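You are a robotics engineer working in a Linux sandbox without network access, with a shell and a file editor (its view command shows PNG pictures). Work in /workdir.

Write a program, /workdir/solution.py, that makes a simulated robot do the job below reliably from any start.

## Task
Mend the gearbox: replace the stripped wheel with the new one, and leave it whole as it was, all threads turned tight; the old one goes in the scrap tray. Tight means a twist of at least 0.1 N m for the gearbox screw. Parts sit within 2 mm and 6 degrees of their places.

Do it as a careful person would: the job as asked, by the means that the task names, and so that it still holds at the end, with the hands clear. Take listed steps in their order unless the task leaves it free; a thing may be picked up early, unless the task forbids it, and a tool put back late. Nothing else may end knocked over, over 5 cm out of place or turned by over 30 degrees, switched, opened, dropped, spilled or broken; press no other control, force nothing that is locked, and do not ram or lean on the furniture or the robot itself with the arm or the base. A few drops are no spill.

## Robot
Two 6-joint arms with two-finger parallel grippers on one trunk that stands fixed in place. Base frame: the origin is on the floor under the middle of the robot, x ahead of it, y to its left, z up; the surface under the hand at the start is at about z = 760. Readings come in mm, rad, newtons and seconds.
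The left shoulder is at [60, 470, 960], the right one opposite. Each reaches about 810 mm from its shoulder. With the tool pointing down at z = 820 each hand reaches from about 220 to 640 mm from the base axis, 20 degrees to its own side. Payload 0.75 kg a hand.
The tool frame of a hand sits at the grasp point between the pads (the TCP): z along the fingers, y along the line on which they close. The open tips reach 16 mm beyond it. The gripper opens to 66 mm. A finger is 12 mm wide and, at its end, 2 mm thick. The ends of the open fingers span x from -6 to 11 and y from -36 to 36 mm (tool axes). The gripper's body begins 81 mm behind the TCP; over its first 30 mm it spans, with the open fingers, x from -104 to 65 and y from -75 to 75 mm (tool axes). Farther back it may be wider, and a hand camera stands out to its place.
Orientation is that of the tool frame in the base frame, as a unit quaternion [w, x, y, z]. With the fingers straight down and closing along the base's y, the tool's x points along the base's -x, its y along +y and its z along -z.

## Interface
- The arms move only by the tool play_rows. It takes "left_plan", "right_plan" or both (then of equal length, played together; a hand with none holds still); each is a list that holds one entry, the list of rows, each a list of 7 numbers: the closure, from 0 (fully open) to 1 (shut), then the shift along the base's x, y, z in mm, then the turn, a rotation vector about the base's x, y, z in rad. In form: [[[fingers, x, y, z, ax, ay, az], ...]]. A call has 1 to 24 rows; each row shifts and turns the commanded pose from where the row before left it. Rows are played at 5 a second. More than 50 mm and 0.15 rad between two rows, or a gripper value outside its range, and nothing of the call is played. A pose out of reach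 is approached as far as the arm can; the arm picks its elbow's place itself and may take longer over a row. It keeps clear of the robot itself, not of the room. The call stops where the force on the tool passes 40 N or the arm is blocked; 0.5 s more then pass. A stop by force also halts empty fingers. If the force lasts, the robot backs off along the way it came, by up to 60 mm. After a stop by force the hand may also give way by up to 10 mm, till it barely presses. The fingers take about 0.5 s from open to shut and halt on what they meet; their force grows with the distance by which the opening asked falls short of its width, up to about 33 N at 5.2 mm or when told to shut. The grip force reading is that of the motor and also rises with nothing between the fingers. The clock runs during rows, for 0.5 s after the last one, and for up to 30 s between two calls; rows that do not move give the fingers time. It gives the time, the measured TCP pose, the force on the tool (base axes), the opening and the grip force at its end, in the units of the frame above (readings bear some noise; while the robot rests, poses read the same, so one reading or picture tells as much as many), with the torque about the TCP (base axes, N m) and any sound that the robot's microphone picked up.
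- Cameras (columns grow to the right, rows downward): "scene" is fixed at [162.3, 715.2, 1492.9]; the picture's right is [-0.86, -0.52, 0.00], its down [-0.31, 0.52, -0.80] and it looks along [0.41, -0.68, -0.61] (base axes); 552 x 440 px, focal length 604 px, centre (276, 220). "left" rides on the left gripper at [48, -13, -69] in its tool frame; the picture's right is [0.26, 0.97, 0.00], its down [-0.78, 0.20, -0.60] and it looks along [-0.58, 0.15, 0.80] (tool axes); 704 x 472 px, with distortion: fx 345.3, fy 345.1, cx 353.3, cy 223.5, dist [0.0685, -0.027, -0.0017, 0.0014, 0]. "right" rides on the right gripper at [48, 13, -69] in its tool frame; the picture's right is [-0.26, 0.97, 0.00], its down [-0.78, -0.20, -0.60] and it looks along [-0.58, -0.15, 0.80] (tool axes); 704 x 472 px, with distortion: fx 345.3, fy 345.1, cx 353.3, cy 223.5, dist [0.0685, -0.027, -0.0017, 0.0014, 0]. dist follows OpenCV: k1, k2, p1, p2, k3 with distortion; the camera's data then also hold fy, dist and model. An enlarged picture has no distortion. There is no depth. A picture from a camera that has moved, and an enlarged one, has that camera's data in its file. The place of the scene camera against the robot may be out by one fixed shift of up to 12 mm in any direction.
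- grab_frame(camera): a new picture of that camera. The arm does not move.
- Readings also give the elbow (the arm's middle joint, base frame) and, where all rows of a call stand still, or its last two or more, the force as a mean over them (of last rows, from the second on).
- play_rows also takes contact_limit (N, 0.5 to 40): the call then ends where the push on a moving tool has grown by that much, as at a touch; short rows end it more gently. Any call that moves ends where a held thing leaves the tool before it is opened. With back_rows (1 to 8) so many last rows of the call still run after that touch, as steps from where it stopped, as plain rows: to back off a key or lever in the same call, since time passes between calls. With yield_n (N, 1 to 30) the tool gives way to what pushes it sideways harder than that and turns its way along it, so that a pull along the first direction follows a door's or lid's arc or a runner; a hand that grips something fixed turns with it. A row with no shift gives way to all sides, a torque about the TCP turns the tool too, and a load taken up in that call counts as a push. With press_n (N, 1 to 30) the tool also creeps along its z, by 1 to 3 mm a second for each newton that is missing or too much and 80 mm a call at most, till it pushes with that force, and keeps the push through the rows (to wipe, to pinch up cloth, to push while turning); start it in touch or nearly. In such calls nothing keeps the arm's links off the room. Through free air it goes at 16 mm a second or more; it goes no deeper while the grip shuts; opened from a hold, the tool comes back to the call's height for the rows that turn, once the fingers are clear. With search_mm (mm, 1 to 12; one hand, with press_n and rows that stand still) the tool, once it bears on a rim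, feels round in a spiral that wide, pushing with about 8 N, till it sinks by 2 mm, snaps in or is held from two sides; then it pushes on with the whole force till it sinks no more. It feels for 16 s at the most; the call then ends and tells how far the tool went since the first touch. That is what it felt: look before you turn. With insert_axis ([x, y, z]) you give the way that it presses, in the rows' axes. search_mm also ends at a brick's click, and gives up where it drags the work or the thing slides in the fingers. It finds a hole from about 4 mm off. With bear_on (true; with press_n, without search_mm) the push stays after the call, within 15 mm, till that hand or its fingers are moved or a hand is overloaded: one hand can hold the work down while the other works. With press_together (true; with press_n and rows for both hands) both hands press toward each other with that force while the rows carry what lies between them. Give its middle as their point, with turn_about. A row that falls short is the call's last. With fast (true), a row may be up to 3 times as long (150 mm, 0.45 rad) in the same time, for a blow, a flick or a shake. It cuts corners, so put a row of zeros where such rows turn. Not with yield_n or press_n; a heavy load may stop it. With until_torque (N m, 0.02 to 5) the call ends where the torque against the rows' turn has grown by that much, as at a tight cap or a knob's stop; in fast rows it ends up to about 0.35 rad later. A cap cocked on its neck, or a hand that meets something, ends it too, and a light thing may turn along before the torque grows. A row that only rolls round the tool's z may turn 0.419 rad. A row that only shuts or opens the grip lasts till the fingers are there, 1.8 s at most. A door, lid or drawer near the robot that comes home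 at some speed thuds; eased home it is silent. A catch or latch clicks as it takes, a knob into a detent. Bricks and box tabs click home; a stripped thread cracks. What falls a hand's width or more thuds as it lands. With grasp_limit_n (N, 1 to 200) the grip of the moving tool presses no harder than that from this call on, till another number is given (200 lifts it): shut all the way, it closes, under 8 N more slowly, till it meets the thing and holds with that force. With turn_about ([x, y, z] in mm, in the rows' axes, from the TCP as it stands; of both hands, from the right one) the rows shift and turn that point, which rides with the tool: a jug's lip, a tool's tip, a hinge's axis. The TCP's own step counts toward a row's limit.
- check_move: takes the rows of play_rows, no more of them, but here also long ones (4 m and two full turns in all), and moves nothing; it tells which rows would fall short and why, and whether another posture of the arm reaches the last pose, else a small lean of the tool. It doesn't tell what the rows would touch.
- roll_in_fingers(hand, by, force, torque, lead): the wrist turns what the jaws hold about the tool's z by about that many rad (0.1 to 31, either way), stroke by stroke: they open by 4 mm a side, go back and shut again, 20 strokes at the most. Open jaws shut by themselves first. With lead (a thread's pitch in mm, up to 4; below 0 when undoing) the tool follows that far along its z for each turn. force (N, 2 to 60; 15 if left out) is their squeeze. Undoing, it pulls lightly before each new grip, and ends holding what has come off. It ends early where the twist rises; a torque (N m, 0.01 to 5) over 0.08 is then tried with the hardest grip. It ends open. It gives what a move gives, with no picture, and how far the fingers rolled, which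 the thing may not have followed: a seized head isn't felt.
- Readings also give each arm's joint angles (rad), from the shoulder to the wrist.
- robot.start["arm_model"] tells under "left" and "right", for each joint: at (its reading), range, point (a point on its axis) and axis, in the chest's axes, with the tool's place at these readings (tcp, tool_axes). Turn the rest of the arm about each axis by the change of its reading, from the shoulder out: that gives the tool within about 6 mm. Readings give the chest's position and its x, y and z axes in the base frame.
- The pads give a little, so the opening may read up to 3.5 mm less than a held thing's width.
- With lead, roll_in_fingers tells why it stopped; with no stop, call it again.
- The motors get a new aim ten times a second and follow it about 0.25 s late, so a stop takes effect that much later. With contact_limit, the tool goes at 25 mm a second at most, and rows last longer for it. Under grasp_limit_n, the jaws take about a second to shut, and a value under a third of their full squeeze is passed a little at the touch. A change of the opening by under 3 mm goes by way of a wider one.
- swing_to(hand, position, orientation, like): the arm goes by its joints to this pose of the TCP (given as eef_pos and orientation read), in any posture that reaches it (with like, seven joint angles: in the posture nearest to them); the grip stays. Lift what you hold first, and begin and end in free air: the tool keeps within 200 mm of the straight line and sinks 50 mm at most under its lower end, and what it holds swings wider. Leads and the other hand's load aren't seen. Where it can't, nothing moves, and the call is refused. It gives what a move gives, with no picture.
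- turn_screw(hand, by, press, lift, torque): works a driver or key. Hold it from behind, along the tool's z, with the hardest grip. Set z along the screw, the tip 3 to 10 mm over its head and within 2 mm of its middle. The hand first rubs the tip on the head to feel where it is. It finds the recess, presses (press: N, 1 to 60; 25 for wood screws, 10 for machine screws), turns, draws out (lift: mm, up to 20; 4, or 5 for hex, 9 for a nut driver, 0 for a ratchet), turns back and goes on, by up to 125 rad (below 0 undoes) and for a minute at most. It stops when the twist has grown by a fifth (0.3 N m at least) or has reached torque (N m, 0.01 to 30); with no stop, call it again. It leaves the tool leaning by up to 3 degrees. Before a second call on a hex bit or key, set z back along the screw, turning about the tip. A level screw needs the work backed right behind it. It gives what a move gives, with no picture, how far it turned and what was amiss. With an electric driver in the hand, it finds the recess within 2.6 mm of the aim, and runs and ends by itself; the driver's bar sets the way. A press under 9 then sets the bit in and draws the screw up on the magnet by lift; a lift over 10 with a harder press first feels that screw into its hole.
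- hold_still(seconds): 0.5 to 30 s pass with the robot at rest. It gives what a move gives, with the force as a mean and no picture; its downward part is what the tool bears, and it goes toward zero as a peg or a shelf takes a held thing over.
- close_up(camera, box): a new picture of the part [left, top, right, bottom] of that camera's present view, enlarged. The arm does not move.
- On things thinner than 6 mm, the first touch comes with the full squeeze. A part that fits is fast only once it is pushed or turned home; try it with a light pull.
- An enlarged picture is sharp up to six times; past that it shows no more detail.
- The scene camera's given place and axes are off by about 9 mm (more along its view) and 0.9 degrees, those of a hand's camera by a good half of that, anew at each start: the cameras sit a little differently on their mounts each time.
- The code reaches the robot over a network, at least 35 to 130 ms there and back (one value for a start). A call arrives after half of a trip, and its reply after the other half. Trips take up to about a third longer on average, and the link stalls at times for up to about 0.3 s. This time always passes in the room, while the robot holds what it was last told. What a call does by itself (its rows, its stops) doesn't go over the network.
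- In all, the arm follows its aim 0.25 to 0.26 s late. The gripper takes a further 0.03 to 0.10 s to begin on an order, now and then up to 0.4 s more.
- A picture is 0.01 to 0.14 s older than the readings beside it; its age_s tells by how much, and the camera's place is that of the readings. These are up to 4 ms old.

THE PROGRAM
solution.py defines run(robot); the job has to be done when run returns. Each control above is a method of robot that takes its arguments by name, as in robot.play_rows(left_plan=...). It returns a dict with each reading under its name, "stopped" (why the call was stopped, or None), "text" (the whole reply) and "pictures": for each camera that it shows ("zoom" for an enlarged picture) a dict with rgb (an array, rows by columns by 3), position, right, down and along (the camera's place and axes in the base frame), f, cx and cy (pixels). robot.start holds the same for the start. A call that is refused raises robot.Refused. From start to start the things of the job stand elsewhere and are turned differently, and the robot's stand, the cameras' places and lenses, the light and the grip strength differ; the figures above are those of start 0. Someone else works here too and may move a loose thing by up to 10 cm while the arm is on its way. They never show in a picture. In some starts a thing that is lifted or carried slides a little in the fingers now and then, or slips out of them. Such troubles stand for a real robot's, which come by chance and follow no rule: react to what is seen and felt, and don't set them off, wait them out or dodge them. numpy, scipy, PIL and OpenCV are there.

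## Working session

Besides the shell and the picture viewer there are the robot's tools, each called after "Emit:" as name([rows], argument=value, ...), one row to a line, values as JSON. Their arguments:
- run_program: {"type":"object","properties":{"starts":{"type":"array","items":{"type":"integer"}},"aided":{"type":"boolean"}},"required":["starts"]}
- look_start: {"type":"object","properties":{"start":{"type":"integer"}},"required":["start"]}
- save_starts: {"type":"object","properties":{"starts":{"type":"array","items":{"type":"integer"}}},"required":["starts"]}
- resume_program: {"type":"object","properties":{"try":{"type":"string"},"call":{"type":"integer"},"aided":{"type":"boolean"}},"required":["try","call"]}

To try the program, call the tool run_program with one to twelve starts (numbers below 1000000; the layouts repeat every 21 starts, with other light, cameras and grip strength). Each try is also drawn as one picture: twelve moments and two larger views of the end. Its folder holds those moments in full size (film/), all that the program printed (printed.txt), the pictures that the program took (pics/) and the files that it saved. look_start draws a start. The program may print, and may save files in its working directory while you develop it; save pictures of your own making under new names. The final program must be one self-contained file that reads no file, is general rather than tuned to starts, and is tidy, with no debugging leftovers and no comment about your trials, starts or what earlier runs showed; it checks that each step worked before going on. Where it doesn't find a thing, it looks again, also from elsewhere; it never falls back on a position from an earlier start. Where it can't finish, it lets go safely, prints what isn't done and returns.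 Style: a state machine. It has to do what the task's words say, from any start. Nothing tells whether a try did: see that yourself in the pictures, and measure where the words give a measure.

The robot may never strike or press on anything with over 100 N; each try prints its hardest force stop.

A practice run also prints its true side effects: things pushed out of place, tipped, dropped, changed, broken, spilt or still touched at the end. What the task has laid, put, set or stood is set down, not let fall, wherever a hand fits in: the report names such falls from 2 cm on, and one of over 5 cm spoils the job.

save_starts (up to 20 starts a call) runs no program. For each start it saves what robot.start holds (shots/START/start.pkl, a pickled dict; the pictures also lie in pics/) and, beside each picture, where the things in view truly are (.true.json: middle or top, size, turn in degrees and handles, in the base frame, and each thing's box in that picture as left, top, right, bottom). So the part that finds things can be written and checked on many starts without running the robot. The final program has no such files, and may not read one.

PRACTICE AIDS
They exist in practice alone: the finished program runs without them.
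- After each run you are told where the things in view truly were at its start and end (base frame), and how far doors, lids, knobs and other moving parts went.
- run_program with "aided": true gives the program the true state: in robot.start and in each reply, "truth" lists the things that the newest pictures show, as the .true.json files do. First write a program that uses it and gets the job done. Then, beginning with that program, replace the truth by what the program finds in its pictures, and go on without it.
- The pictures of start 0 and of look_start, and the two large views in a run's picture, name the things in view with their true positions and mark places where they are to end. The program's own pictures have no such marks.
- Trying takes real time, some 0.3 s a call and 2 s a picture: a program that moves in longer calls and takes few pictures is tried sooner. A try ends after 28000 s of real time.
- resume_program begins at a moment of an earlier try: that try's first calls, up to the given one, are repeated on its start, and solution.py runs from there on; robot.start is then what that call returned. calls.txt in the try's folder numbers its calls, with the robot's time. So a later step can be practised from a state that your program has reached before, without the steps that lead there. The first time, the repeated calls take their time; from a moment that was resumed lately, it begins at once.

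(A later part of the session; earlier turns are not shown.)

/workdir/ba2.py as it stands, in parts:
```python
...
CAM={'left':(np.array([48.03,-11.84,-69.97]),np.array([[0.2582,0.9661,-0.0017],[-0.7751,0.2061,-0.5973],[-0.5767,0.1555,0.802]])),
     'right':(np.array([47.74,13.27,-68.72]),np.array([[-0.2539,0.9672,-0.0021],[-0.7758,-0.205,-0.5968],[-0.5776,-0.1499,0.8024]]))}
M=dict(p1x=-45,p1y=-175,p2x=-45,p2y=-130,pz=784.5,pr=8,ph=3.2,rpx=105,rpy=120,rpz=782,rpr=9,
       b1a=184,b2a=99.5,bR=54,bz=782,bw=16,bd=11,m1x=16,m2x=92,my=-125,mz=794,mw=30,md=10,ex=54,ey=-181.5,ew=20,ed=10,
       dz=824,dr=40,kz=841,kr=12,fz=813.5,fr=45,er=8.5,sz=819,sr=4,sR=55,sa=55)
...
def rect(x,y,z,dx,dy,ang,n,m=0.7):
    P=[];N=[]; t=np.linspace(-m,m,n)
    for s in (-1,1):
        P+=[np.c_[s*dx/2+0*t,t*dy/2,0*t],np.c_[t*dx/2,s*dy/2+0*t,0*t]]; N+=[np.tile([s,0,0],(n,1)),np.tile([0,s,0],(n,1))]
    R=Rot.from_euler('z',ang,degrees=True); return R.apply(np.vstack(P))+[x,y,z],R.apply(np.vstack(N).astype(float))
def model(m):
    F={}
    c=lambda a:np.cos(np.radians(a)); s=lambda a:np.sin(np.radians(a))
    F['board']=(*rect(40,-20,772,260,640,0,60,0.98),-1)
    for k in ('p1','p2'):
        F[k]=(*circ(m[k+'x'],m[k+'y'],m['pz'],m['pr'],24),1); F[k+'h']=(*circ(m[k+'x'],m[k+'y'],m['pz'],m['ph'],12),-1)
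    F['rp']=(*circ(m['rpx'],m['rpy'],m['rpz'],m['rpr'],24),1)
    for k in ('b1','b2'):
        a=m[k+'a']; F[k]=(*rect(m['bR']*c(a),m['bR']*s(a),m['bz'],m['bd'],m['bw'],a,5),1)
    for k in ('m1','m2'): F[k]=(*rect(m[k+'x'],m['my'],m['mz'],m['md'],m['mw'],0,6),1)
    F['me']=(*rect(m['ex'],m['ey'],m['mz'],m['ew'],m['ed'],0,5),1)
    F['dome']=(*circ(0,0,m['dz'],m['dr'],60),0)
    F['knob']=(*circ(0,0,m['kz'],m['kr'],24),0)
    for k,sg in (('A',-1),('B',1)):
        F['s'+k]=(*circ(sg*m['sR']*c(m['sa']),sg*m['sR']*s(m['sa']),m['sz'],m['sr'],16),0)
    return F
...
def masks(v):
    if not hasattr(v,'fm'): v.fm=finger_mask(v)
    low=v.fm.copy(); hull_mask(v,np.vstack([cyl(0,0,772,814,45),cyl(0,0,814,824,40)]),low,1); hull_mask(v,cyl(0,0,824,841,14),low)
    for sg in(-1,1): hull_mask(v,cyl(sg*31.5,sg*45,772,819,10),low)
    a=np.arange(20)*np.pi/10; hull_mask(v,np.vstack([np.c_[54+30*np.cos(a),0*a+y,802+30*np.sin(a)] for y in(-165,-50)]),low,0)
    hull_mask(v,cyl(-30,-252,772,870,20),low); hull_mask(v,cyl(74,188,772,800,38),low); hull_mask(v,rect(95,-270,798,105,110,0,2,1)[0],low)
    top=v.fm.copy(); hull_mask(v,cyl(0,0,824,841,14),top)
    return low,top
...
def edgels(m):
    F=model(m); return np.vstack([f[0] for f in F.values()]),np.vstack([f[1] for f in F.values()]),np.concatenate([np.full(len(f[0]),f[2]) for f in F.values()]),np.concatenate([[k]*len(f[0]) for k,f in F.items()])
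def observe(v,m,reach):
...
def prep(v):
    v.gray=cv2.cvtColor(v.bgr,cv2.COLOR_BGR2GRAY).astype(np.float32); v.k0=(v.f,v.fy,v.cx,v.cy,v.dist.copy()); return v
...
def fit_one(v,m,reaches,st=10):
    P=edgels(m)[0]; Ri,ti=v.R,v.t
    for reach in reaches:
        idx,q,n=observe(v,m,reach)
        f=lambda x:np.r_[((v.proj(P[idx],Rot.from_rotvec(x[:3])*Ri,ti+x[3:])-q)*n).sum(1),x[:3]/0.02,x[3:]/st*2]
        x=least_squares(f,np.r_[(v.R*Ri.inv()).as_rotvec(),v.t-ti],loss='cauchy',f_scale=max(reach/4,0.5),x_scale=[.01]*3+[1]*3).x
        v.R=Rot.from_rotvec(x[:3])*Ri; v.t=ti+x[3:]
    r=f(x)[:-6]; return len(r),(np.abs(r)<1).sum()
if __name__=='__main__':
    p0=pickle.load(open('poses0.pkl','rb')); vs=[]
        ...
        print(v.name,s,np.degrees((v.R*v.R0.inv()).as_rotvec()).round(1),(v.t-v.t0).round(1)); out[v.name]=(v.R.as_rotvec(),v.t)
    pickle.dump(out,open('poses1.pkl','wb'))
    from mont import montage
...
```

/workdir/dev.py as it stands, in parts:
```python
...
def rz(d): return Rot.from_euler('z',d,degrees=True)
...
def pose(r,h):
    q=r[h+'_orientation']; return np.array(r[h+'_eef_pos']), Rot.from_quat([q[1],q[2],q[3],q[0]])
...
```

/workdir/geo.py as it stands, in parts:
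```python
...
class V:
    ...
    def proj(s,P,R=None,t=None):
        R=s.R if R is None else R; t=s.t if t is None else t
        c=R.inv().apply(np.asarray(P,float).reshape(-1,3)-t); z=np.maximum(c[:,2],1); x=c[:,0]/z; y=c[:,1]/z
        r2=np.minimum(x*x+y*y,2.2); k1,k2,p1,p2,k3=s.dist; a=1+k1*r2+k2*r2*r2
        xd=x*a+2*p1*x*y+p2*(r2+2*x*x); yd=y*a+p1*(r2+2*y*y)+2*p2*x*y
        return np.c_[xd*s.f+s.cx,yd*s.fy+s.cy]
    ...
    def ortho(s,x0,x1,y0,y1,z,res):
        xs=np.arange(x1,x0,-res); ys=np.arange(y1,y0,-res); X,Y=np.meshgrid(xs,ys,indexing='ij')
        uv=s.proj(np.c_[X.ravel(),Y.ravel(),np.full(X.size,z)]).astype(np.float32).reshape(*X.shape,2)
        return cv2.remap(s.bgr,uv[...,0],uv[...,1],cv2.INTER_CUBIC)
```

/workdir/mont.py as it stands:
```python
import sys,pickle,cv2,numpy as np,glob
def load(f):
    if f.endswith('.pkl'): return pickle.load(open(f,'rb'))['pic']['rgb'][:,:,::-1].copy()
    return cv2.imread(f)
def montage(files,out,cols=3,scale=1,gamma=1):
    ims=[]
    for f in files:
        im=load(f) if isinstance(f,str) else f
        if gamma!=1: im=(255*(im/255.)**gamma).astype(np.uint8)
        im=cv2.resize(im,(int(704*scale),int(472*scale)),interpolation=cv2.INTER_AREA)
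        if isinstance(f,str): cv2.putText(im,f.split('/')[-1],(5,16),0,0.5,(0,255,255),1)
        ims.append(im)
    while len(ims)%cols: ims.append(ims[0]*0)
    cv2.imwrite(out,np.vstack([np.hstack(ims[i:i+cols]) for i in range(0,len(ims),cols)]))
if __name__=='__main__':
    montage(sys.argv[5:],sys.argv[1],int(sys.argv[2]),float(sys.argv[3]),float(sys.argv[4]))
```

View /workdir/v/a.png

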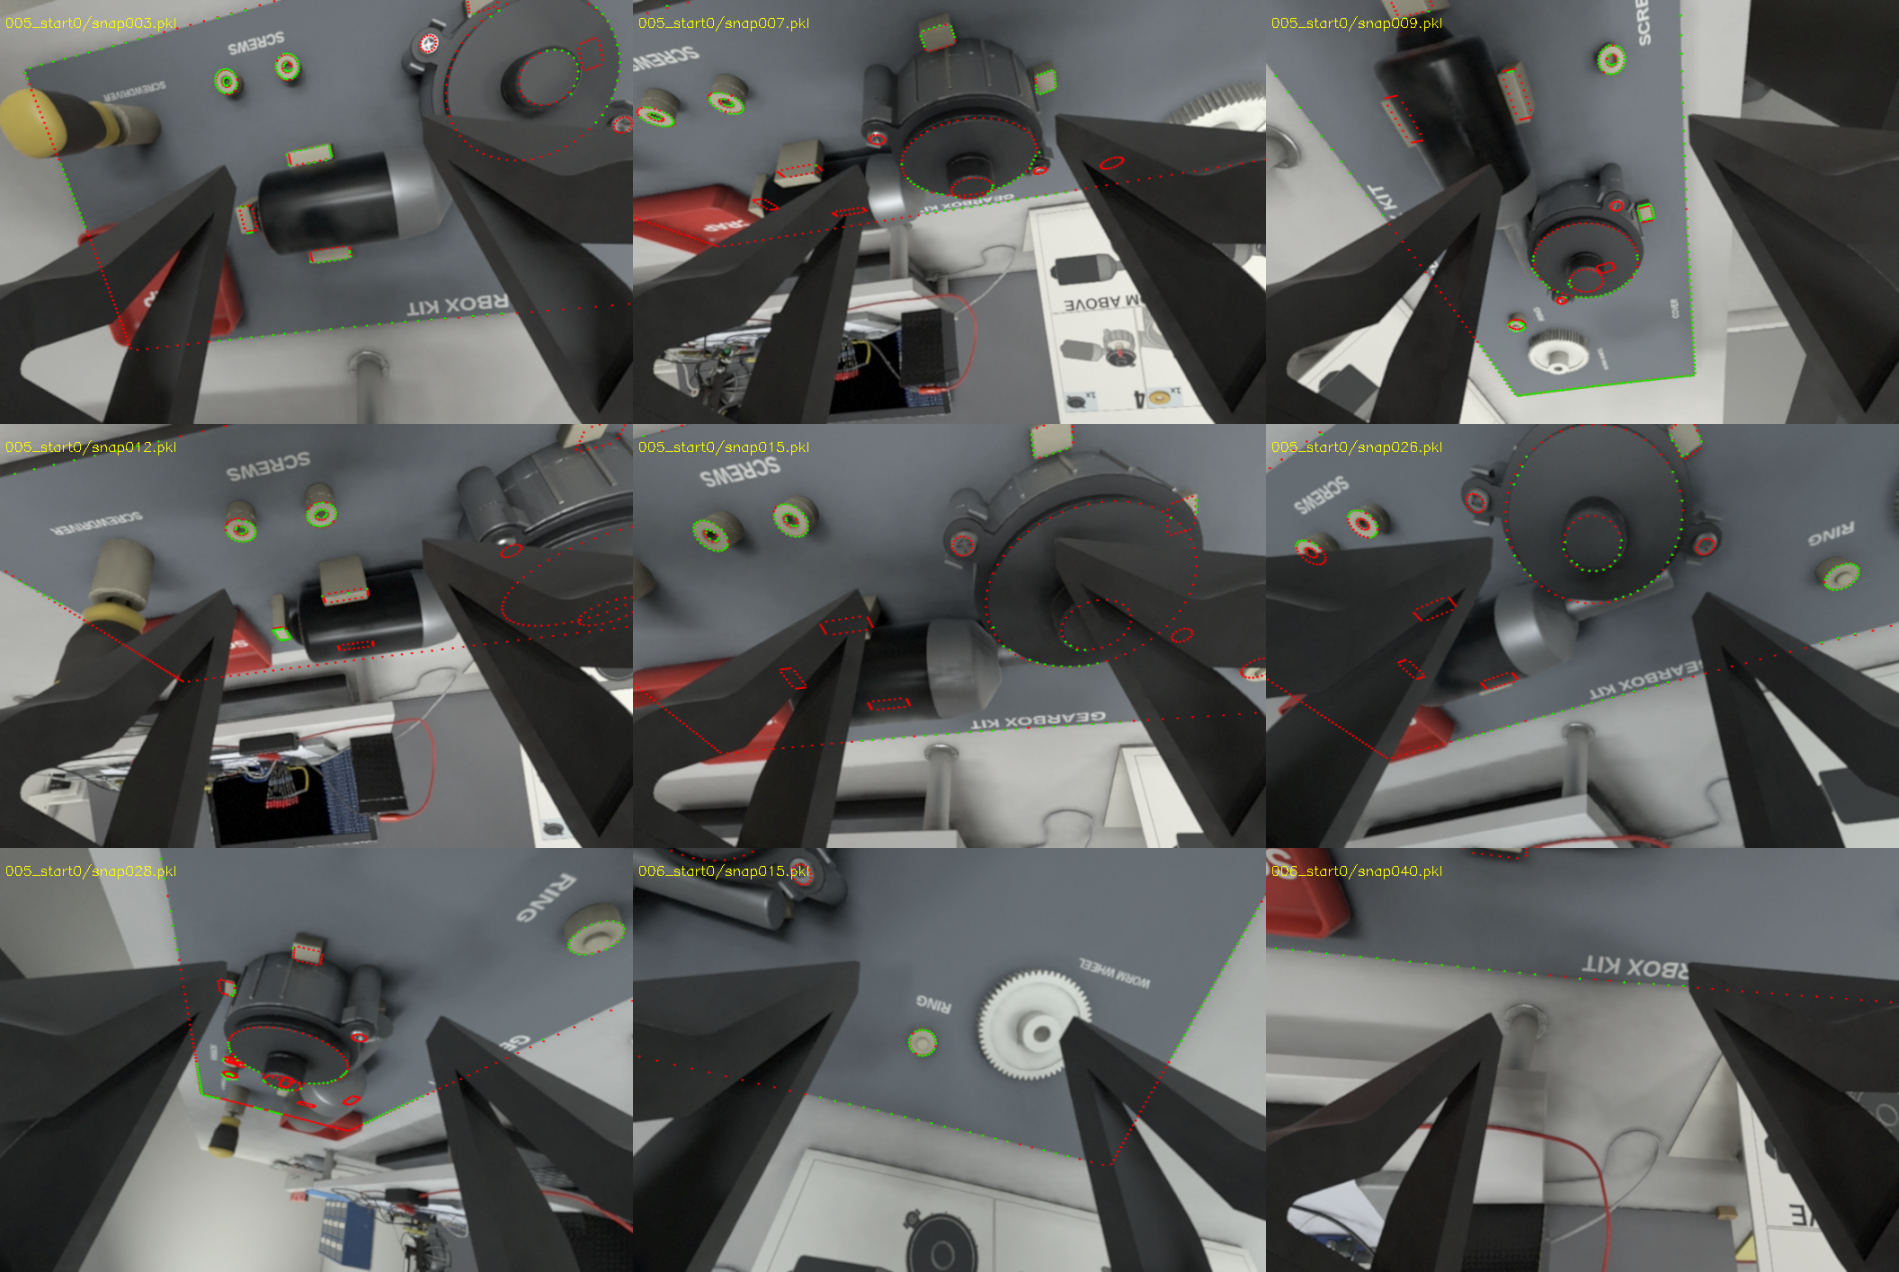

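```bash
cd /workdir; cat > lab0.py <<'E'
from ba2 import *
P=pickle.load(open('poses1.pkl','rb'))
def get(run,i,j=None):
    v=prep(V(f'runs/{run}_start0/snap{(j or i):03d}.pkl')); w,t=P[f'runs/{run}_start0/snap{i:03d}.pkl']; v.R=Rot.from_rotvec(w); v.t=t; return v
L={'COVER':(get('006',13,14),-72,146),'RING':(get('006',15,16),78,120),'WORM':(get('006',17,18),30,215),'SCREWS':(get('006',36,37),-68,-152),'DRIVER':(get('006',38,39),-56,-255),'KIT':(get('005',27),156,-20),'KITa':(get('006',19,20),156,-20),'KITb':(get('006',40,41),156,-20)}
ims=[]
for k,(v,x,y) in L.items():
    im=v.ortho(x-12,x+12,y-65,y+65,772,0.15); cv2.putText(im,f'{k} {x} {y}',(0,12),0,0.5,(0,255,255)); cv2.drawMarker(im,(im.shape[1]//2,im.shape[0]//2),(0,0,255)); ims.append(im[:160,:866])
cv2.imwrite('v/a.png',np.vstack([np.hstack(ims[i:i+2]) for i in range(0,8,2)]))
E
python3 lab0.py
```

```text
(no output)
```

View /workdir/v/a.png

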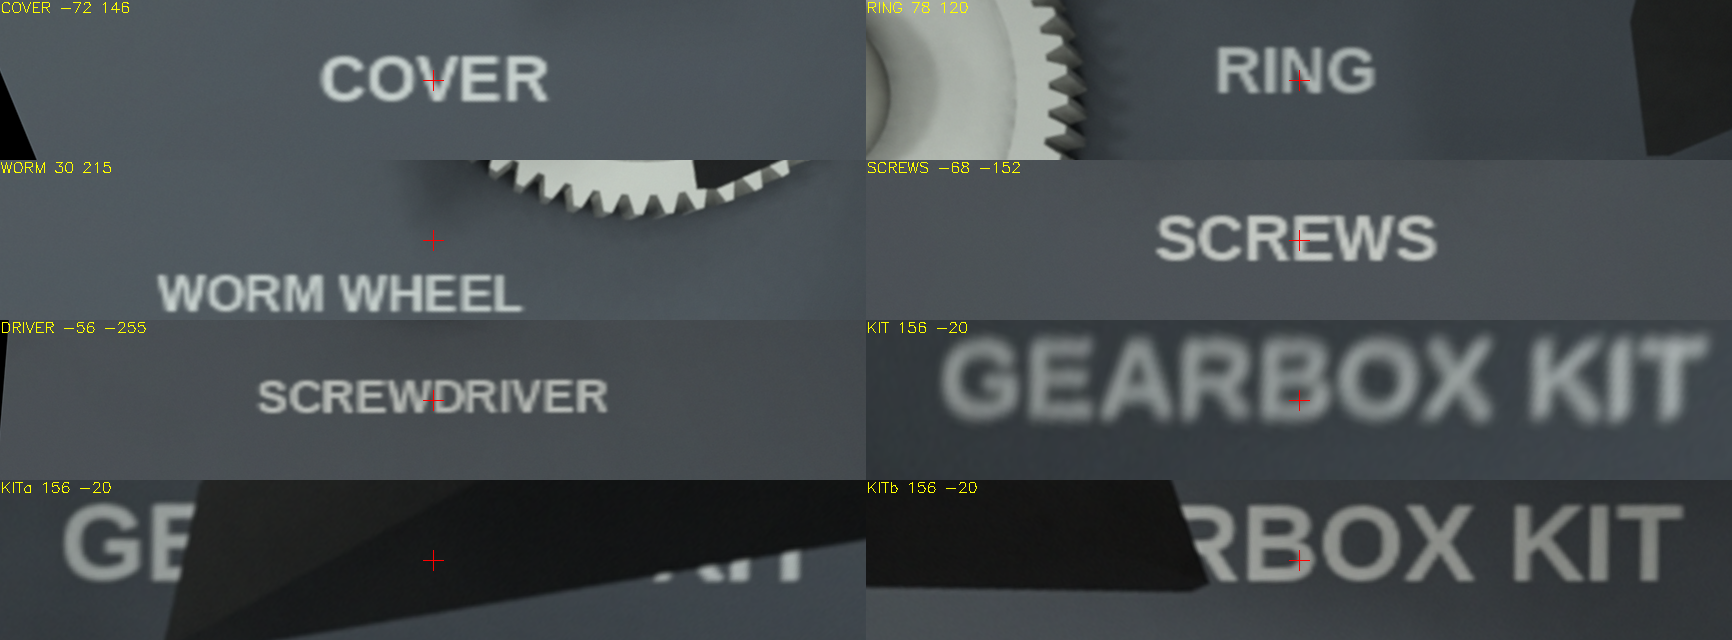

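```bash
cd /workdir; cat > ba3.py <<'E'
from ba2 import *
from mont import montage
PO=pickle.load(open('poses1.pkl','rb'))
def get(run,i,j=None):
    v=prep(V(f'runs/{run}_start0/snap{(j or i):03d}.pkl')); w,t=PO[f'runs/{run}_start0/snap{i:03d}.pkl']; v.R=Rot.from_rotvec(w); v.t=t; return v
RES=0.25
def ortho_gray(v,x,y,hx,hy,img=None):
    xs=x+np.arange(hx,-hx-1e-6,-RES); ys=y+np.arange(hy,-hy-1e-6,-RES); X,Y=np.meshgrid(xs,ys,indexing='ij')
    uv=v.proj(np.c_[X.ravel(),Y.ravel(),np.full(X.size,772.)]).astype(np.float32).reshape(*X.shape,2)
    return cv2.remap(v.gray if img is None else img,uv[...,0],uv[...,1],cv2.INTER_CUBIC if img is None else cv2.INTER_NEAREST,borderValue=1)
src=[(get('006',13,14),-72,(155,137),5.5,10),(get('006',15,16),79.5,(120.5,),5.5,14),(get('006',17,18),22,(247,229,211),5,10),(get('006',36,37),-68,(-141,-162),5.5,12),(get('006',38,39),-55.5,(-238,-255,-272),4.5,10),(get('005',27),159,(24,4),7.5,11),(get('006',40,41),158.5,(-18,-38,-66),7.5,12)]
pieces=[]
for v,x,ys,hx,hy in src:
    for y in ys: pieces.append(dict(x=x,y=y,hx=hx,hy=hy,T=ortho_gray(v,x,y,hx,hy)))
def label_obs(v,s=4):
    low=masks(v)[0]; out=[]
    for k,p in enumerate(pieces):
        c=v.R.inv().apply(np.array([p['x'],p['y'],772])-v.t)
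        if c[2]<30 or np.hypot(c[0],c[1])>1.25*c[2] or ortho_gray(v,p['x'],p['y'],p['hx'],p['hy'],low).any(): continue
        I=ortho_gray(v,p['x'],p['y'],p['hx']+s,p['hy']+s); best=None
        for sg in (0.3,1.5,2.5,4):
            m=cv2.matchTemplate(I,cv2.GaussianBlur(p['T'],(0,0),sg),cv2.TM_CCOEFF_NORMED)
            if best is None or m.max()>best.max(): best=m
        m=best; i,j=np.unravel_index(m.argmax(),m.shape)
        if m.max()<0.75 or not(0<i<m.shape[0]-1 and 0<j<m.shape[1]-1): continue
        di=0.5*(m[i-1,j]-m[i+1,j])/(m[i-1,j]-2*m[i,j]+m[i+1,j]); dj=0.5*(m[i,j-1]-m[i,j+1])/(m[i,j-1]-2*m[i,j]+m[i,j+1])
        out.append((k,v.proj([p['x']+s-(i+di)*RES,p['y']+s-(j+dj)*RES,772])[0]))
    return out
groups=[]
for i in range(1,29):
    if i not in(5,): groups.append([get('005',i)])
for i,js in {13:[14],15:[16],17:[18],21:[23],36:[37],38:[39],42:[44],45:[47],48:[49]}.items(): groups.append([get('006',i)]+[get('006',i,j) for j in js])
for g in groups:
    v=g[0]
    if v.name[5:] in('005_start0/snap010.pkl','005_start0/snap012.pkl','006_start0/snap042.pkl'):
        v.R=Rot.from_rotvec(np.radians([-1.4,-1,2.2]))*v.R0; v.t=v.t0+[-3,-2,6]; print(v.name,fit_one(v,M,[10,8,5,3],4))
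        for z in g[1:]: z.R,z.t=v.R,v.t
M.update(mw=32,kr=12.2)
keys=[k for k in M if k not in('fz','fr','er','sz','sr','sR','sa')]
intr={'left':np.zeros(6),'right':np.zeros(6)}
def setk(v,a):
    f,fy,cx,cy,d=v.k0
    if v.d['box'] is None: v.f=f*(1+a[0]); v.fy=fy*(1+a[0]); v.cx=cx+a[1]; v.cy=cy+a[2]; v.dist=d+[a[3],0,0,0,0]
    else: v.f=f*(1+a[0]); v.fy=fy*(1+a[0]); v.cx=cx+a[4]*f/345.3; v.cy=cy+a[5]*f/345.3
if __name__=='__main__':
  for it,reach in enumerate([5,3,2.5,2]):
    obs=[[(observe(v,M,reach*(1 if v.d['box'] is None else 2)),label_obs(v)) for v in g] for g in groups]
    base=[(g[0].R,g[0].t.copy()) for g in groups]; nv=6*len(groups)
    x0=np.r_[np.zeros(nv),intr['left'],intr['right'],[M[k] for k in keys],np.ravel([[p['x'],p['y']] for p in pieces])]
    def res(x,split=False):
        intr['left']=x[nv:nv+6]; intr['right']=x[nv+6:nv+12]; M.update(zip(keys,x[nv+12:nv+12+len(keys)])); L=x[nv+12+len(keys):].reshape(-1,2); P=edgels(M)[0]; R=[]
        for k,g in enumerate(groups):
            r=[]
            for v,((idx,q,n),lo) in zip(g,obs[k]):
                v.R=Rot.from_rotvec(x[6*k:6*k+3]/200)*base[k][0]; v.t=base[k][1]+x[6*k+3:6*k+6]; setk(v,intr[v.hand]); w=1 if v.d['box'] is None else 0.6
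                if len(idx): r.append(w*((v.proj(P[idx])-q)*n).sum(1))
                if lo: r.append(w*2*(v.proj([[*L[j],772] for j,_ in lo])-np.array([u for _,u in lo])).ravel())
            r.append(x[6*k:6*k+6]*0.02); R.append(np.concatenate(r))
        R.append((x[nv:]-x0[nv:])*0.03)
        return R if split else np.concatenate(R)
    x=x0.copy()
    for gn in range(5):
        R=res(x,True); r=np.concatenate(R); J=np.zeros((len(r),len(x))); off=np.r_[0,np.cumsum([len(a) for a in R])]
        for j in range(6):
            y=x.copy(); y[j:nv:6]+=1e-3; dr=(res(y)-r)/1e-3
            for k in range(len(groups)): J[off[k]:off[k+1],6*k+j]=dr[off[k]:off[k+1]]
        for j in range(nv,len(x)):
            y=x.copy(); y[j]+=1e-4; J[:,j]=(res(y)-r)/1e-4
        w=1/(1+(r/(0.25*reach))**2); H=J.T@(J*w[:,None]); x=x-np.linalg.solve(H,J.T@(w*r))
    r=res(x); L=x[nv+12+len(keys):].reshape(-1,2); sd=np.sqrt(np.diag(np.linalg.inv(H)))*0.3
    for p,l in zip(pieces,L): p['x'],p['y']=l
    print(it,len(r),'median',np.median(np.abs(r)).round(3),'<1px',(np.abs(r)<1).mean().round(3),{h:a.round(4) for h,a in intr.items()})
  print(sd[nv:nv+12].round(4))
  print({k:round(float(M[k]),2) for k in keys}); print(L.round(2).tolist())
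  for g,R in zip(groups,res(x,True)):
    v=g[0]; print(v.name[5:],len(R),np.median(np.abs(R)).round(2),np.degrees((v.R*v.R0.inv()).as_rotvec()).round(2),(v.t-v.t0).round(1))
  pickle.dump((M,pieces,intr,{g[0].name:(g[0].R.as_rotvec(),g[0].t) for g in groups}),open('ba3.pkl','wb'))
E
time python3 ba3.py
```

```text
runs/005_start0/snap010.pkl (90, np.int64(86))
runs/005_start0/snap012.pkl (84, np.int64(65))
runs/006_start0/snap042.pkl (83, np.int64(78))
0 5670 median 0.168 <1px 0.927 {'left': array([ 1.200e-03, -8.977e-01, -9.600e-03, -4.000e-04, -5.857e-01,
        4.117e-01]), 'right': array([-7.000e-04, -1.121e-01, -8.290e-01, -6.000e-04,  2.002e-01,
       -3.948e-01])}
1 5791 median 0.13 <1px 0.955 {'left': array([ 3.600e-03, -6.585e-01, -3.580e-02, -6.000e-04, -3.428e-01,
        3.948e-01]), 'right': array([ 0.002 , -0.1841, -0.0021, -0.001 ,  0.1175,  0.4125])}
2 5738 median 0.113 <1px 0.967 {'left': array([ 3.300e-03, -6.819e-01, -1.047e-01, -5.000e-04, -3.811e-01,
        3.320e-01]), 'right': array([ 0.002 , -0.1383,  0.1305, -0.0013,  0.178 ,  0.5703])}
3 5484 median 0.101 <1px 0.974 {'left': array([ 2.900e-03, -7.568e-01, -1.993e-01, -5.000e-04, -4.517e-01,
        2.466e-01]), 'right': array([ 0.0017, -0.2293,  0.0142, -0.0014,  0.0754,  0.4447])}
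[0.0008 0.1238 0.2771 0.0004 0.13   0.2747 0.0007 0.0935 0.2075 0.0003
 0.0974 0.2066]
{'p1x': -45.23, 'p1y': -175.23, 'p2x': -45.21, 'p2y': -130.14, 'pz': 786.86, 'pr': 7.99, 'ph': 2.86, 'rpx': 105.11, 'rpy': 120.42, 'rpz': 784.04, 'rpr': 8.99, 'b1a': 184.93, 'b2a': 100.21, 'bR': 54.4, 'bz': 780.82, 'bw': 15.82, 'bd': 11.49, 'm1x': 15.59, 'm2x': 87.81, 'my': -125.08, 'mz': 804.28, 'mw': 29.89, 'md': 10.01, 'ex': 52.78, 'ey': -180.46, 'ew': 20.24, 'ed': 10.12, 'dz': 824.36, 'dr': 39.69, 'kz': 841.53, 'kr': 12.28}
[[-72.25, 154.97], [-72.28, 136.93], [80.19, 120.83], [26.36, 248.61], [26.35, 231.22], [26.33, 213.77], [-68.27, -141.33], [-68.27, -162.36], [-55.8, -237.99], [-55.82, -255.03], [-55.87, -272.11], [159.06, 27.36], [159.07, 7.36], [159.22, -16.79], [159.2, -36.96], [159.18, -64.97]]
005_start0/snap001.pkl 255 0.11 [-1.01 -1.02  1.12] [-3.7 -0.4  7.3]
005_start0/snap002.pkl 155 0.14 [-0.97 -0.48  1.96] [-0.8 -2.6  9.1]
005_start0/snap003.pkl 191 0.12 [-1.13 -0.95  1.67] [-2.2 -1.   7.4]
005_start0/snap004.pkl 191 0.11 [-0.97 -0.93  1.38] [-3.6 -1.7  7.5]
005_start0/snap006.pkl 174 0.14 [-1.35 -1.32  2.09] [-5.6 -2.6  6.2]
005_start0/snap007.pkl 132 0.13 [-1.68 -1.45  2.45] [-7.4 -3.1  4.5]
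005_start0/snap008.pkl 139 0.05 [-1.83 -1.34  2.53] [-1.2 -7.8  5.9]
005_start0/snap009.pkl 278 0.12 [-1.76 -0.86  2.45] [ 3.7 -4.3  9.6]
005_start0/snap010.pkl 127 0.07 [-1.54 -1.2   2.4 ] [-6.3  1.1  6.3]
005_start0/snap011.pkl 112 0.09 [-1.54 -0.76  2.53] [-4.7 -3.6  7.6]
005_start0/snap012.pkl 99 0.14 [-1.85 -1.17  3.05] [-7.2 -3.6  5.2]
005_start0/snap013.pkl 162 0.08 [-1.57 -1.05  2.4 ] [-0.1 -5.1  7.9]
005_start0/snap014.pkl 115 0.11 [-1.57 -1.24  1.6 ] [-2.  -5.2  7.6]
005_start0/snap015.pkl 131 0.11 [-1.4  -1.14  2.43] [-5.1 -2.8  6.4]
005_start0/snap016.pkl 127 0.08 [-1.42 -1.17  2.41] [-5.1 -2.5  6.5]
005_start0/snap017.pkl 125 0.1 [-1.46 -1.17  2.4 ] [-4.9 -2.4  6.5]
005_start0/snap018.pkl 133 0.1 [-1.42 -1.16  2.39] [-5.  -2.6  6.3]
005_start0/snap019.pkl 134 0.11 [-1.4  -1.17  2.41] [-5.  -2.8  6.7]
005_start0/snap020.pkl 125 0.11 [-1.39 -1.16  2.4 ] [-5.1 -2.9  6.5]
005_start0/snap021.pkl 122 0.09 [-1.41 -1.17  2.4 ] [-5.2 -2.7  6.5]
005_start0/snap022.pkl 201 0.07 [-1.05 -0.95  3.27] [-1.8 -8.   0.1]
005_start0/snap023.pkl 85 0.1 [-0.67 -1.19  3.48] [-1.3 -7.4 -0.7]
005_start0/snap024.pkl 126 0.1 [-0.8  -1.15  3.39] [-1.2 -8.3  0.4]
005_start0/snap025.pkl 119 0.12 [-2.16 -0.99  2.93] [-1.  -9.7  0.6]
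005_start0/snap026.pkl 145 0.12 [-2.17 -0.3   2.96] [-4.6 -9.3 -0.1]
005_start0/snap027.pkl 75 0.08 [-2.16 -0.63  3.08] [-5.2 -7.8 -1.3]
005_start0/snap028.pkl 165 0.15 [-1.15  1.04  3.06] [-7.3 -1.9  0.7]
006_start0/snap013.pkl 128 0.1 [-1.03 -1.15  3.5 ] [-1.5 -8.  -0.9]
006_start0/snap015.pkl 107 0.06 [-1.05 -1.08  3.28] [-0.3 -8.  -0.5]
006_start0/snap017.pkl 84 0.04 [-0.99 -1.65  3.25] [-2.1 -6.2 -1.8]
006_start0/snap021.pkl 173 0.12 [-0.39  1.15  3.12] [-7.2  0.9  1. ]
006_start0/snap036.pkl 247 0.08 [-1.15 -0.82  2.4 ] [-2.4 -2.5  7.8]
006_start0/snap038.pkl 178 0.08 [-1.44 -0.72  2.5 ] [-3.6 -2.9  8. ]
006_start0/snap042.pkl 205 0.07 [-1.63 -1.3   3.16] [-2.3 -8.7  3.4]
006_start0/snap045.pkl 164 0.17 [-1.7  -1.32  2.55] [-7.9 -2.3  4.3]
006_start0/snap048.pkl 180 0.13 [-1.01 -1.09  1.86] [-2.7 -1.7  7.4]
real	0m46.933s
user	0m49.794s
sys	0m0.799s
```

```bash
cd /workdir; python3 - <<'E'
import re
s=open('ba2.py').read()
s=s.replace("F['board']=(*rect(40,-20,772,260,640,0,60,0.98),-1)","F['board']=(*rect(m['Bx'],m['By'],772,m['Bw'],m['Bl'],0,60,0.98),-1)").replace("M=dict(p1x","M=dict(Bx=40,By=-20,Bw=260,Bl=640,p1x")
open('ba2.py','w').write(s)
s=open('ba3.py').read()
s=s.replace("M.update(mw=32,kr=12.2)","""_M,_p,_i,_P=pickle.load(open('ba3.pkl','rb')); M.update(_M); pieces[:]=_p
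for g in groups:
    for v in g: v.R=Rot.from_rotvec(_P[g[0].name][0]); v.t=_P[g[0].name][1]
M.update(p1x=-45,p2x=-45,p1y=-175,p2y=-130,rpx=105,rpy=120,my=-125)""")
s=s.replace("not in('fz',","not in('p1x','p2x','p1y','p2y','rpx','rpy','my','fz',")
s=s.replace("    f,fy,cx,cy,d=v.k0\n","    f,fy,cx,cy,d=v.k0; a=a*0; cx-=0.5; cy-=0.5\n").replace("enumerate([5,3,2.5,2])","enumerate([3,2.5,2])").replace("open('ba3.pkl','wb')","open('ba4.pkl','wb')")
open('ba4.py','w').write(s)
E
python3 ba4.py | grep -v snap
cat > kin.py <<'E'
import numpy as np
from scipy.spatial.transform import Rotation as Rot
J=[0,1,3,4,5,6]
class Kin:
    def __init__(s,m,chest=(0,0,960)):
        s.q0=np.array(m['at'])[J]; s.pt=np.array(m['point'])[J]+chest; s.ax=np.array(m['axis'])[J]; s.ax/=np.linalg.norm(s.ax,axis=1)[:,None]
        s.p=np.array(m['tcp'])+chest; s.R=Rot.from_matrix(np.array(m['tool_axes']).T).as_matrix()
    def fk(s,q,jac=False):
        R=np.eye(3); t=np.zeros(3); A=[];P=[]
        for a,c,d in zip(s.ax,s.pt,q-s.q0):
            A.append(R@a); P.append(R@c+t); r=Rot.from_rotvec(a*d).as_matrix(); t=t+R@(c-r@c); R=R@r
        p=R@s.p+t; A=np.array(A); P=np.array(P)
        if jac: return p,Rot.from_matrix(R@s.R),np.vstack([np.cross(A,p-P).T,A.T]),P
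        return p,Rot.from_matrix(R@s.R)
    def ik(s,p,R,q):
        q=np.array(q,float)
        for i in range(30):
            p1,R1,Jm,_=s.fk(q,True); e=np.r_[p-p1,200*(R*R1.inv()).as_rotvec()]; Jm[3:]*=200
            if np.abs(e).max()<1e-3: break
            d=np.linalg.solve(Jm.T@Jm+1*np.eye(6),Jm.T@e); q+=d*min(1,0.3/np.abs(d).max())
        return q
E
cat > kin1.py <<'E'
from geo import *
from kin import *
from ba2 import CAM
st=pickle.load(open('shots/0/start.pkl','rb')); M,pieces,intr,PO=pickle.load(open('ba4.pkl','rb'))
np.set_printoptions(precision=2,suppress=True,linewidth=160)
for h in('right','left'):
    k=Kin(st['arm_model'][h]); D=[]
    for n,(w,t) in PO.items():
        v=V(n)
        if v.hand!=h: continue
        r=v.d['r']; q=r[h+'_orientation']; R=Rot.from_quat([*q[1:],q[0]]); p=np.array(r[h+'_eef_pos']); qr=np.array(r[h+'_joint angles'])[J]
        q=k.ik(p,R,qr); D.append((n,q,Rot.from_rotvec(w),t+[405,-10,0],p,R,qr,v))
    print(h,'ik-q',np.array([d[1]-d[6] for d in D]).mean(0)*1000,np.array([d[1]-d[6] for d in D]).std(0)*1000)
    Rc=Rot.from_matrix(CAM[h][1].T); tc=CAM[h][0]
    def res(x,mode):
        out=[]
        for n,q,Rv,tv,*_ in D:
            p,R,Jm,P=k.fk(q,True)
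            # gravity levers
            g=np.zeros(6); pts=[(P[1]+P[2])/2,(P[2]+P[4])/2,P[4]+0.45*(p-P[4])]; ms=[0.8,0.7,1.0]
            for j,f in ((1,0),(2,1),(3,2),(4,2),(5,2)): g[j]=sum(m*np.cross(c-P[j],[0,0,-9.8])@Jm[3:,j] for m,c in zip(ms[f:],pts[f:]))/1000
            qq=q+x[:6]/1000+(x[12:18]*g/1000 if mode>0 else 0)+(x[18:24]*np.tanh(g/0.05)/1000 if mode>1 else 0)
            p,R=k.fk(qq); t=p+R.apply(tc+x[6:9]); Rr=R*Rot.from_rotvec(x[9:12]/1000)*Rc
            if mode>2: t=t+x[24:27]; Rb=Rot.from_rotvec(x[27:30]/1000); t=Rb.apply(t-[400,0,850])+[400,0,850]; Rr=Rb*Rr
            tip=Rc.inv().apply(np.array([0,0,16])-tc)
            out.append(np.r_[tv+Rv.apply(tip)-t-Rr.apply(tip),(Rv*Rr.inv()).as_rotvec()*150])
        return np.array(out)
    for mode in(0,1,2,3):
        s=least_squares(lambda x:np.r_[res(x,mode).ravel(),x*0.01],np.zeros(30),loss='soft_l1',f_scale=0.5); r=res(s.x,mode)
        print(mode,'rms',np.sqrt((r**2).mean(0)),'\n  off',s.x[:6],'cam',s.x[6:12],'\n  sag',s.x[12:18],s.x[18:24],s.x[24:])
    for d,a in zip(D,r): print(d[0][5:],a,d[1])
E
python3 kin1.py
```

```text
0 5616 median 0.137 <1px 0.966 {'left': array([0., 0., 0., 0., 0., 0.]), 'right': array([0., 0., 0., 0., 0., 0.])}
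1 5724 median 0.116 <1px 0.962 {'left': array([0., 0., 0., 0., 0., 0.]), 'right': array([0., 0., 0., 0., 0., 0.])}
2 5487 median 0.103 <1px 0.973 {'left': array([0., 0., 0., 0., 0., 0.]), 'right': array([0., 0., 0., 0., 0., 0.])}
[10. 10. 10. 10. 10. 10. 10. 10. 10. 10. 10. 10.]
{'Bx': 39.79, 'By': -19.91, 'Bw': 259.11, 'Bl': 638.38, 'pz': 786.67, 'pr': 7.98, 'ph': 2.79, 'rpz': 783.84, 'rpr': 8.97, 'b1a': 184.95, 'b2a': 100.14, 'bR': 54.25, 'bz': 780.61, 'bw': 15.79, 'bd': 11.5, 'm1x': 15.77, 'm2x': 87.86, 'mz': 803.82, 'mw': 29.86, 'md': 9.97, 'ex': 52.8, 'ey': -180.25, 'ew': 20.24, 'ed': 10.17, 'dz': 824.2, 'dr': 39.55, 'kz': 841.36, 'kr': 12.08}
[[-72.07, 154.56], [-72.15, 136.54], [80.02, 120.45], [26.25, 247.98], [26.25, 230.62], [26.24, 213.2], [-68.09, -141.1], [-68.07, -162.09], [-55.65, -237.56], [-55.68, -254.55], [-55.73, -271.56], [158.39, 27.22], [158.42, 7.33], [158.58, -16.74], [158.56, -36.83], [158.59, -64.76]]
right ik-q [-0.26  0.07 -0.56  0.11  0.19 -0.36] [0.59 2.76 5.55 1.1  3.11 1.43]
0 rms [0.31 0.45 0.35 0.28 0.22 0.27] 
  off [  7.73   4.6   -4.87 -30.92   5.43 -12.47] cam [  4.48  -2.    -8.15   1.17   2.82 -12.3 ] 
  sag [0. 0. 0. 0. 0. 0.] [0. 0. 0. 0. 0. 0.] [0. 0. 0. 0. 0. 0.]
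1 rms [0.29 0.34 0.33 0.28 0.23 0.24] 
  off [  8.2    8.7    0.42 -31.05   5.51 -12.13] cam [  4.45  -2.3   -8.46   1.26   2.81 -11.95] 
  sag [ 0.   -0.34 -1.71 -7.39  1.37 -0.48] [0. 0. 0. 0. 0. 0.] [0. 0. 0. 0. 0. 0.]
2 rms [0.31 0.32 0.31 0.27 0.21 0.25] 
  off [  8.33   4.36  -0.24 -31.34   5.64 -12.06] cam [  4.46  -2.35  -8.46   1.34   3.21 -11.87] 
  sag [ 0.   -0.34 -1.48 -1.58 -4.76 -0.43] [-0.    4.31 -0.24 -1.5   1.71 -9.27] [0. 0. 0. 0. 0. 0.]
3 rms [0.26 0.26 0.21 0.19 0.18 0.23] 
  off [  5.04   4.84   0.58 -29.84   5.65 -11.89] cam [  4.31  -2.71  -8.42  -1.13   4.03 -11.69] 
  sag [ 0.   -0.15 -0.95  1.57 -2.8  -0.21] [ 0.    4.84  0.59 -0.38  0.81 -4.66] [-0.47  2.21  2.72  1.81 -6.53  4.09]
005_start0/snap001.pkl [-0.17 -0.1  -0.17  0.14 -0.05  0.07] [0.82 0.83 0.31 0.28 2.2  0.96]
005_start0/snap002.pkl [ 0.26 -0.25  0.14  0.13  0.26 -0.3 ] [0.52 0.62 1.1  0.23 1.81 0.54]
005_start0/snap003.pkl [ 0.38  0.42  0.32 -0.34 -0.01 -0.27] [0.68 0.91 0.63 0.28 1.93 0.72]
005_start0/snap004.pkl [-0.54 -0.47 -0.04  0.2   0.2  -0.3 ] [0.71 1.12 0.24 0.32 2.1  0.82]
005_start0/snap006.pkl [-0.01 -0.08 -0.23 -0.18 -0.12  0.35] [0.96 0.87 0.78 0.   1.52 0.95]
005_start0/snap007.pkl [ 0.17 -0.24 -0.11  0.08  0.32  0.16] [ 1.2   0.59  1.37 -0.48  1.06  1.39]
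005_start0/snap008.pkl [ 0.08 -0.06  0.05  0.16  0.02 -0.14] [ 0.82  0.45  1.5   0.14  0.88 -0.28]
005_start0/snap009.pkl [-0.02  0.22  0.06  0.17  0.01  0.01] [ 0.81  0.44  1.44  0.03  1.28 -0.77]
005_start0/snap010.pkl [-0.22  0.02 -0.22 -0.32 -0.08  0.12] [ 0.84  0.47  1.4  -0.03  1.32  1.53]
005_start0/snap011.pkl [-0.21 -0.49 -0.23  0.53  0.17 -0.41] [0.65 0.18 1.8  0.02 1.18 0.64]
005_start0/snap012.pkl [-0.03 -0.    0.26  0.04  0.15  0.84] [ 1.09  0.25  1.99 -0.59  0.76  1.49]
005_start0/snap013.pkl [ 0.09  0.3   0.14 -0.07  0.05  0.06] [ 0.92  0.68  1.2   0.01  1.27 -0.03]
005_start0/snap014.pkl [-0.97 -0.63 -0.33 -0.17 -0.12 -0.23] [ 0.92  1.15  0.3   0.01  1.7  -0.03]
005_start0/snap015.pkl [ 0.06  0.16 -0.   -0.11  0.07  0.02] [ 0.93  0.7   1.17 -0.02  1.3   0.93]
005_start0/snap016.pkl [ 0.03  0.16 -0.02 -0.21  0.11  0.03] [ 0.93  0.7   1.17 -0.02  1.3   0.93]
005_start0/snap017.pkl [ 0.05  0.17  0.07 -0.25 -0.06  0.01] [ 0.93  0.7   1.17 -0.02  1.3   0.93]
005_start0/snap018.pkl [ 0.14  0.17 -0.05  0.07 -0.01  0.01] [ 0.93  0.7   1.16 -0.02  1.31  0.93]
005_start0/snap019.pkl [0.18 0.08 0.15 0.04 0.05 0.04] [ 0.93  0.7   1.17 -0.02  1.3   0.93]
005_start0/snap020.pkl [-0.02  0.06  0.01 -0.07 -0.08  0.03] [ 0.93  0.7   1.17 -0.02  1.31  0.93]
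005_start0/snap021.pkl [-0.01  0.28  0.12  0.01 -0.01 -0.  ] [ 0.93  0.7   1.17 -0.02  1.3   0.93]
006_start0/snap036.pkl [ 0.11  0.15  0.23 -0.09 -0.36  0.03] [0.69 0.53 1.39 0.21 1.51 0.64]
006_start0/snap038.pkl [-0.18 -0.11 -0.64  0.02 -0.49  0.03] [0.57 0.19 1.75 0.1  1.36 0.55]
006_start0/snap042.pkl [ 0.02 -0.07 -0.09 -0.    0.03  0.03] [ 0.79  0.21  2.17  0.75  0.23 -0.95]
006_start0/snap045.pkl [ 0.04 -0.22  0.12 -0.12  0.26  0.07] [ 1.3   0.53  1.67 -0.78  0.95  1.76]
006_start0/snap048.pkl [ 0.15  0.21  0.27 -0.2  -0.14  0.06] [0.79 0.91 0.69 0.25 1.78 0.84]
left ik-q [-0.1   1.6  -3.18  0.05  1.58  0.63] [ 0.84  5.68 10.69  1.02  5.65  1.28]
0 rms [0.38 0.74 0.59 0.35 0.33 0.15] 
  off [  2.49 -11.66  17.84   7.53 -28.45  26.27] cam [ -0.59  -4.63   1.89  16.35  -5.66 -25.96] 
  sag [0. 0. 0. 0. 0. 0.] [0. 0. 0. 0. 0. 0.] [0. 0. 0. 0. 0. 0.]
1 rms [0.39 0.61 0.38 0.36 0.31 0.13] 
  off [  1.53 -26.37  33.7   10.53 -27.5   26.08] cam [ -0.66  -4.87   2.68  15.45  -5.56 -25.75] 
  sag [-0.    1.45 -4.2  16.    3.34 -0.03] [0. 0. 0. 0. 0. 0.] [0. 0. 0. 0. 0. 0.]
2 rms [0.39 0.6  0.37 0.37 0.31 0.12] 
  off [  1.41 -13.54  18.79  10.77 -26.92  26.05] cam [ -0.62  -4.89   2.74  15.3   -5.57 -25.72] 
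  sag [ 0.    1.54 -5.39 15.36  0.61 -0.05] [ -0.   -13.55  18.8    0.3    1.04  -0.37] [0. 0. 0. 0. 0. 0.]
3 rms [0.31 0.31 0.24 0.28 0.24 0.11] 
  off [ -0.61  -5.66   2.38   5.14 -27.85  23.81] cam [ -1.26  -4.12  -1.94  16.24  -4.2  -23.54] 
  sag [  0.     0.68   1.27   2.05 -14.44   0.  ] [ 0.   -5.66  2.36 -0.59  1.71  0.11] [-3.51 -1.19 -2.2  -1.7   0.15  2.69]
005_start0/snap022.pkl [-0.13  0.24 -0.12 -0.13  0.39 -0.18] [0.71 0.79 0.43 0.3  2.2  0.86]
005_start0/snap023.pkl [ 0.02 -0.07  0.22 -0.44 -0.02  0.06] [0.56 0.67 1.1  0.24 1.74 0.55]
005_start0/snap024.pkl [-0.78  0.22 -0.19  0.43 -0.   -0.06] [0.7  1.09 0.28 0.32 2.08 0.81]
005_start0/snap025.pkl [ 0.14 -0.47  0.34 -0.09  0.07 -0.15] [0.93 1.13 0.22 0.03 1.83 0.93]
005_start0/snap026.pkl [ 0.17 -0.59  0.25  0.22 -0.06  0.07] [0.93 1.13 0.24 0.02 1.8  0.19]
005_start0/snap027.pkl [-0.39  0.34 -0.21  0.24 -0.08  0.19] [ 0.86  0.95  0.72 -0.    1.49  0.24]
005_start0/snap028.pkl [ 0.11 -0.05  0.02  0.05  0.09 -0.16] [ 0.66  0.47  1.64  0.52  0.84 -1.21]
006_start0/snap013.pkl [-0.02 -0.27 -0.14  0.22 -0.13  0.01] [0.73 0.55 1.36 0.22 1.5  0.68]
006_start0/snap015.pkl [ 0.45 -0.15 -0.07  0.37  0.04  0.06] [0.64 1.14 0.22 0.23 2.03 0.7 ]
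006_start0/snap017.pkl [-0.07  0.28 -0.44 -0.41 -0.52 -0.01] [0.49 0.7  1.14 0.17 1.65 0.49]
006_start0/snap021.pkl [ 0.19  0.33  0.34 -0.07  0.41 -0.04] [ 0.41  0.56  1.59  0.63  0.98 -1.7 ]
```

```bash
cd /workdir; cat > solution.py <<'E'
import sys; sys.path.insert(0,'/workdir')
from dev import *
from kin import *
def run(robot):
    r=robot.start; H=('left','right'); k={h:Kin(r['arm_model'][h]) for h in H}
    cmd={h:pose(r,h) for h in H}; qc={h:k[h].ik(*cmd[h],k[h].q0) for h in H}; log=[]
    def play(paths,tag):
        plans={}
        for h,qs in paths.items():
            rows=[]
            for q in qs:
                p,R=k[h].fk(q); rows.append([0,*map(float,p-cmd[h][0]),*map(float,(R*cmd[h][1].inv()).as_rotvec())]); cmd[h]=(p,R); qc[h]=q
            plans[h+'_plan']=[rows]
        r=robot.play_rows(**plans)
        if r['stopped']: print(r['stopped'])
        log.append((tag,{h:qc[h].copy() for h in H},{a:b for a,b in r.items() if a not in('text','pictures','truth')}))
    q0={'right':k['right'].ik(np.array([374,-85,880]),rz(45)*D,qc['right']),'left':k['left'].ik(np.array([440,160,860]),rz(-35)*D,qc['left'])}
    q0['left']=k['left'].ik(np.array([500,100,860]),rz(-35)*D,qc['left']); q0['right']=k['right'].ik(np.array([374,-175,880]),rz(45)*D,qc['right'])
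    play({h:[qc[h]+(q0[h]-qc[h])*t for t in np.linspace(0,1,17)[1:]] for h in H},'go')
    rng=np.random.default_rng(0)
    sc=np.array([1,1,1.5,2,2,2])/1000
    # staircase on all joints at once, different phases
    seq=[0,4,8,12,16,20,21,22,22.5,23,20,17,14,11,8,5,2,0,-2,-4,-5,-6,-6.5,-7,-7,-7]
    for s in seq: play({h:[q0[h]+s*sc*np.array([1,-1,1,1,-1,1])] for h in H},'stair')
    for i in range(40):
        a=rng.choice([3,8,20]); n=rng.choice([1,3]); t={h:q0[h]+rng.normal(0,a,6)*sc for h in H}
        play({h:[qc[h]+(t[h]-qc[h])*s for s in np.arange(1,n+1)/n] for h in H},'rand')
    for i in range(8):
        t={h:q0[h]+rng.normal(0,8,6)*sc for h in H}
        play({h:[t[h]+sc*np.array([1,-1,1,1,-1,1])*a*(-1)**j for j,a in enumerate(np.linspace(20,0,14))] for h in H},'dither')
    pickle.dump((robot.start['arm_model'],log),open('log.pkl','wb'))
E
```

```text
(no output)
```

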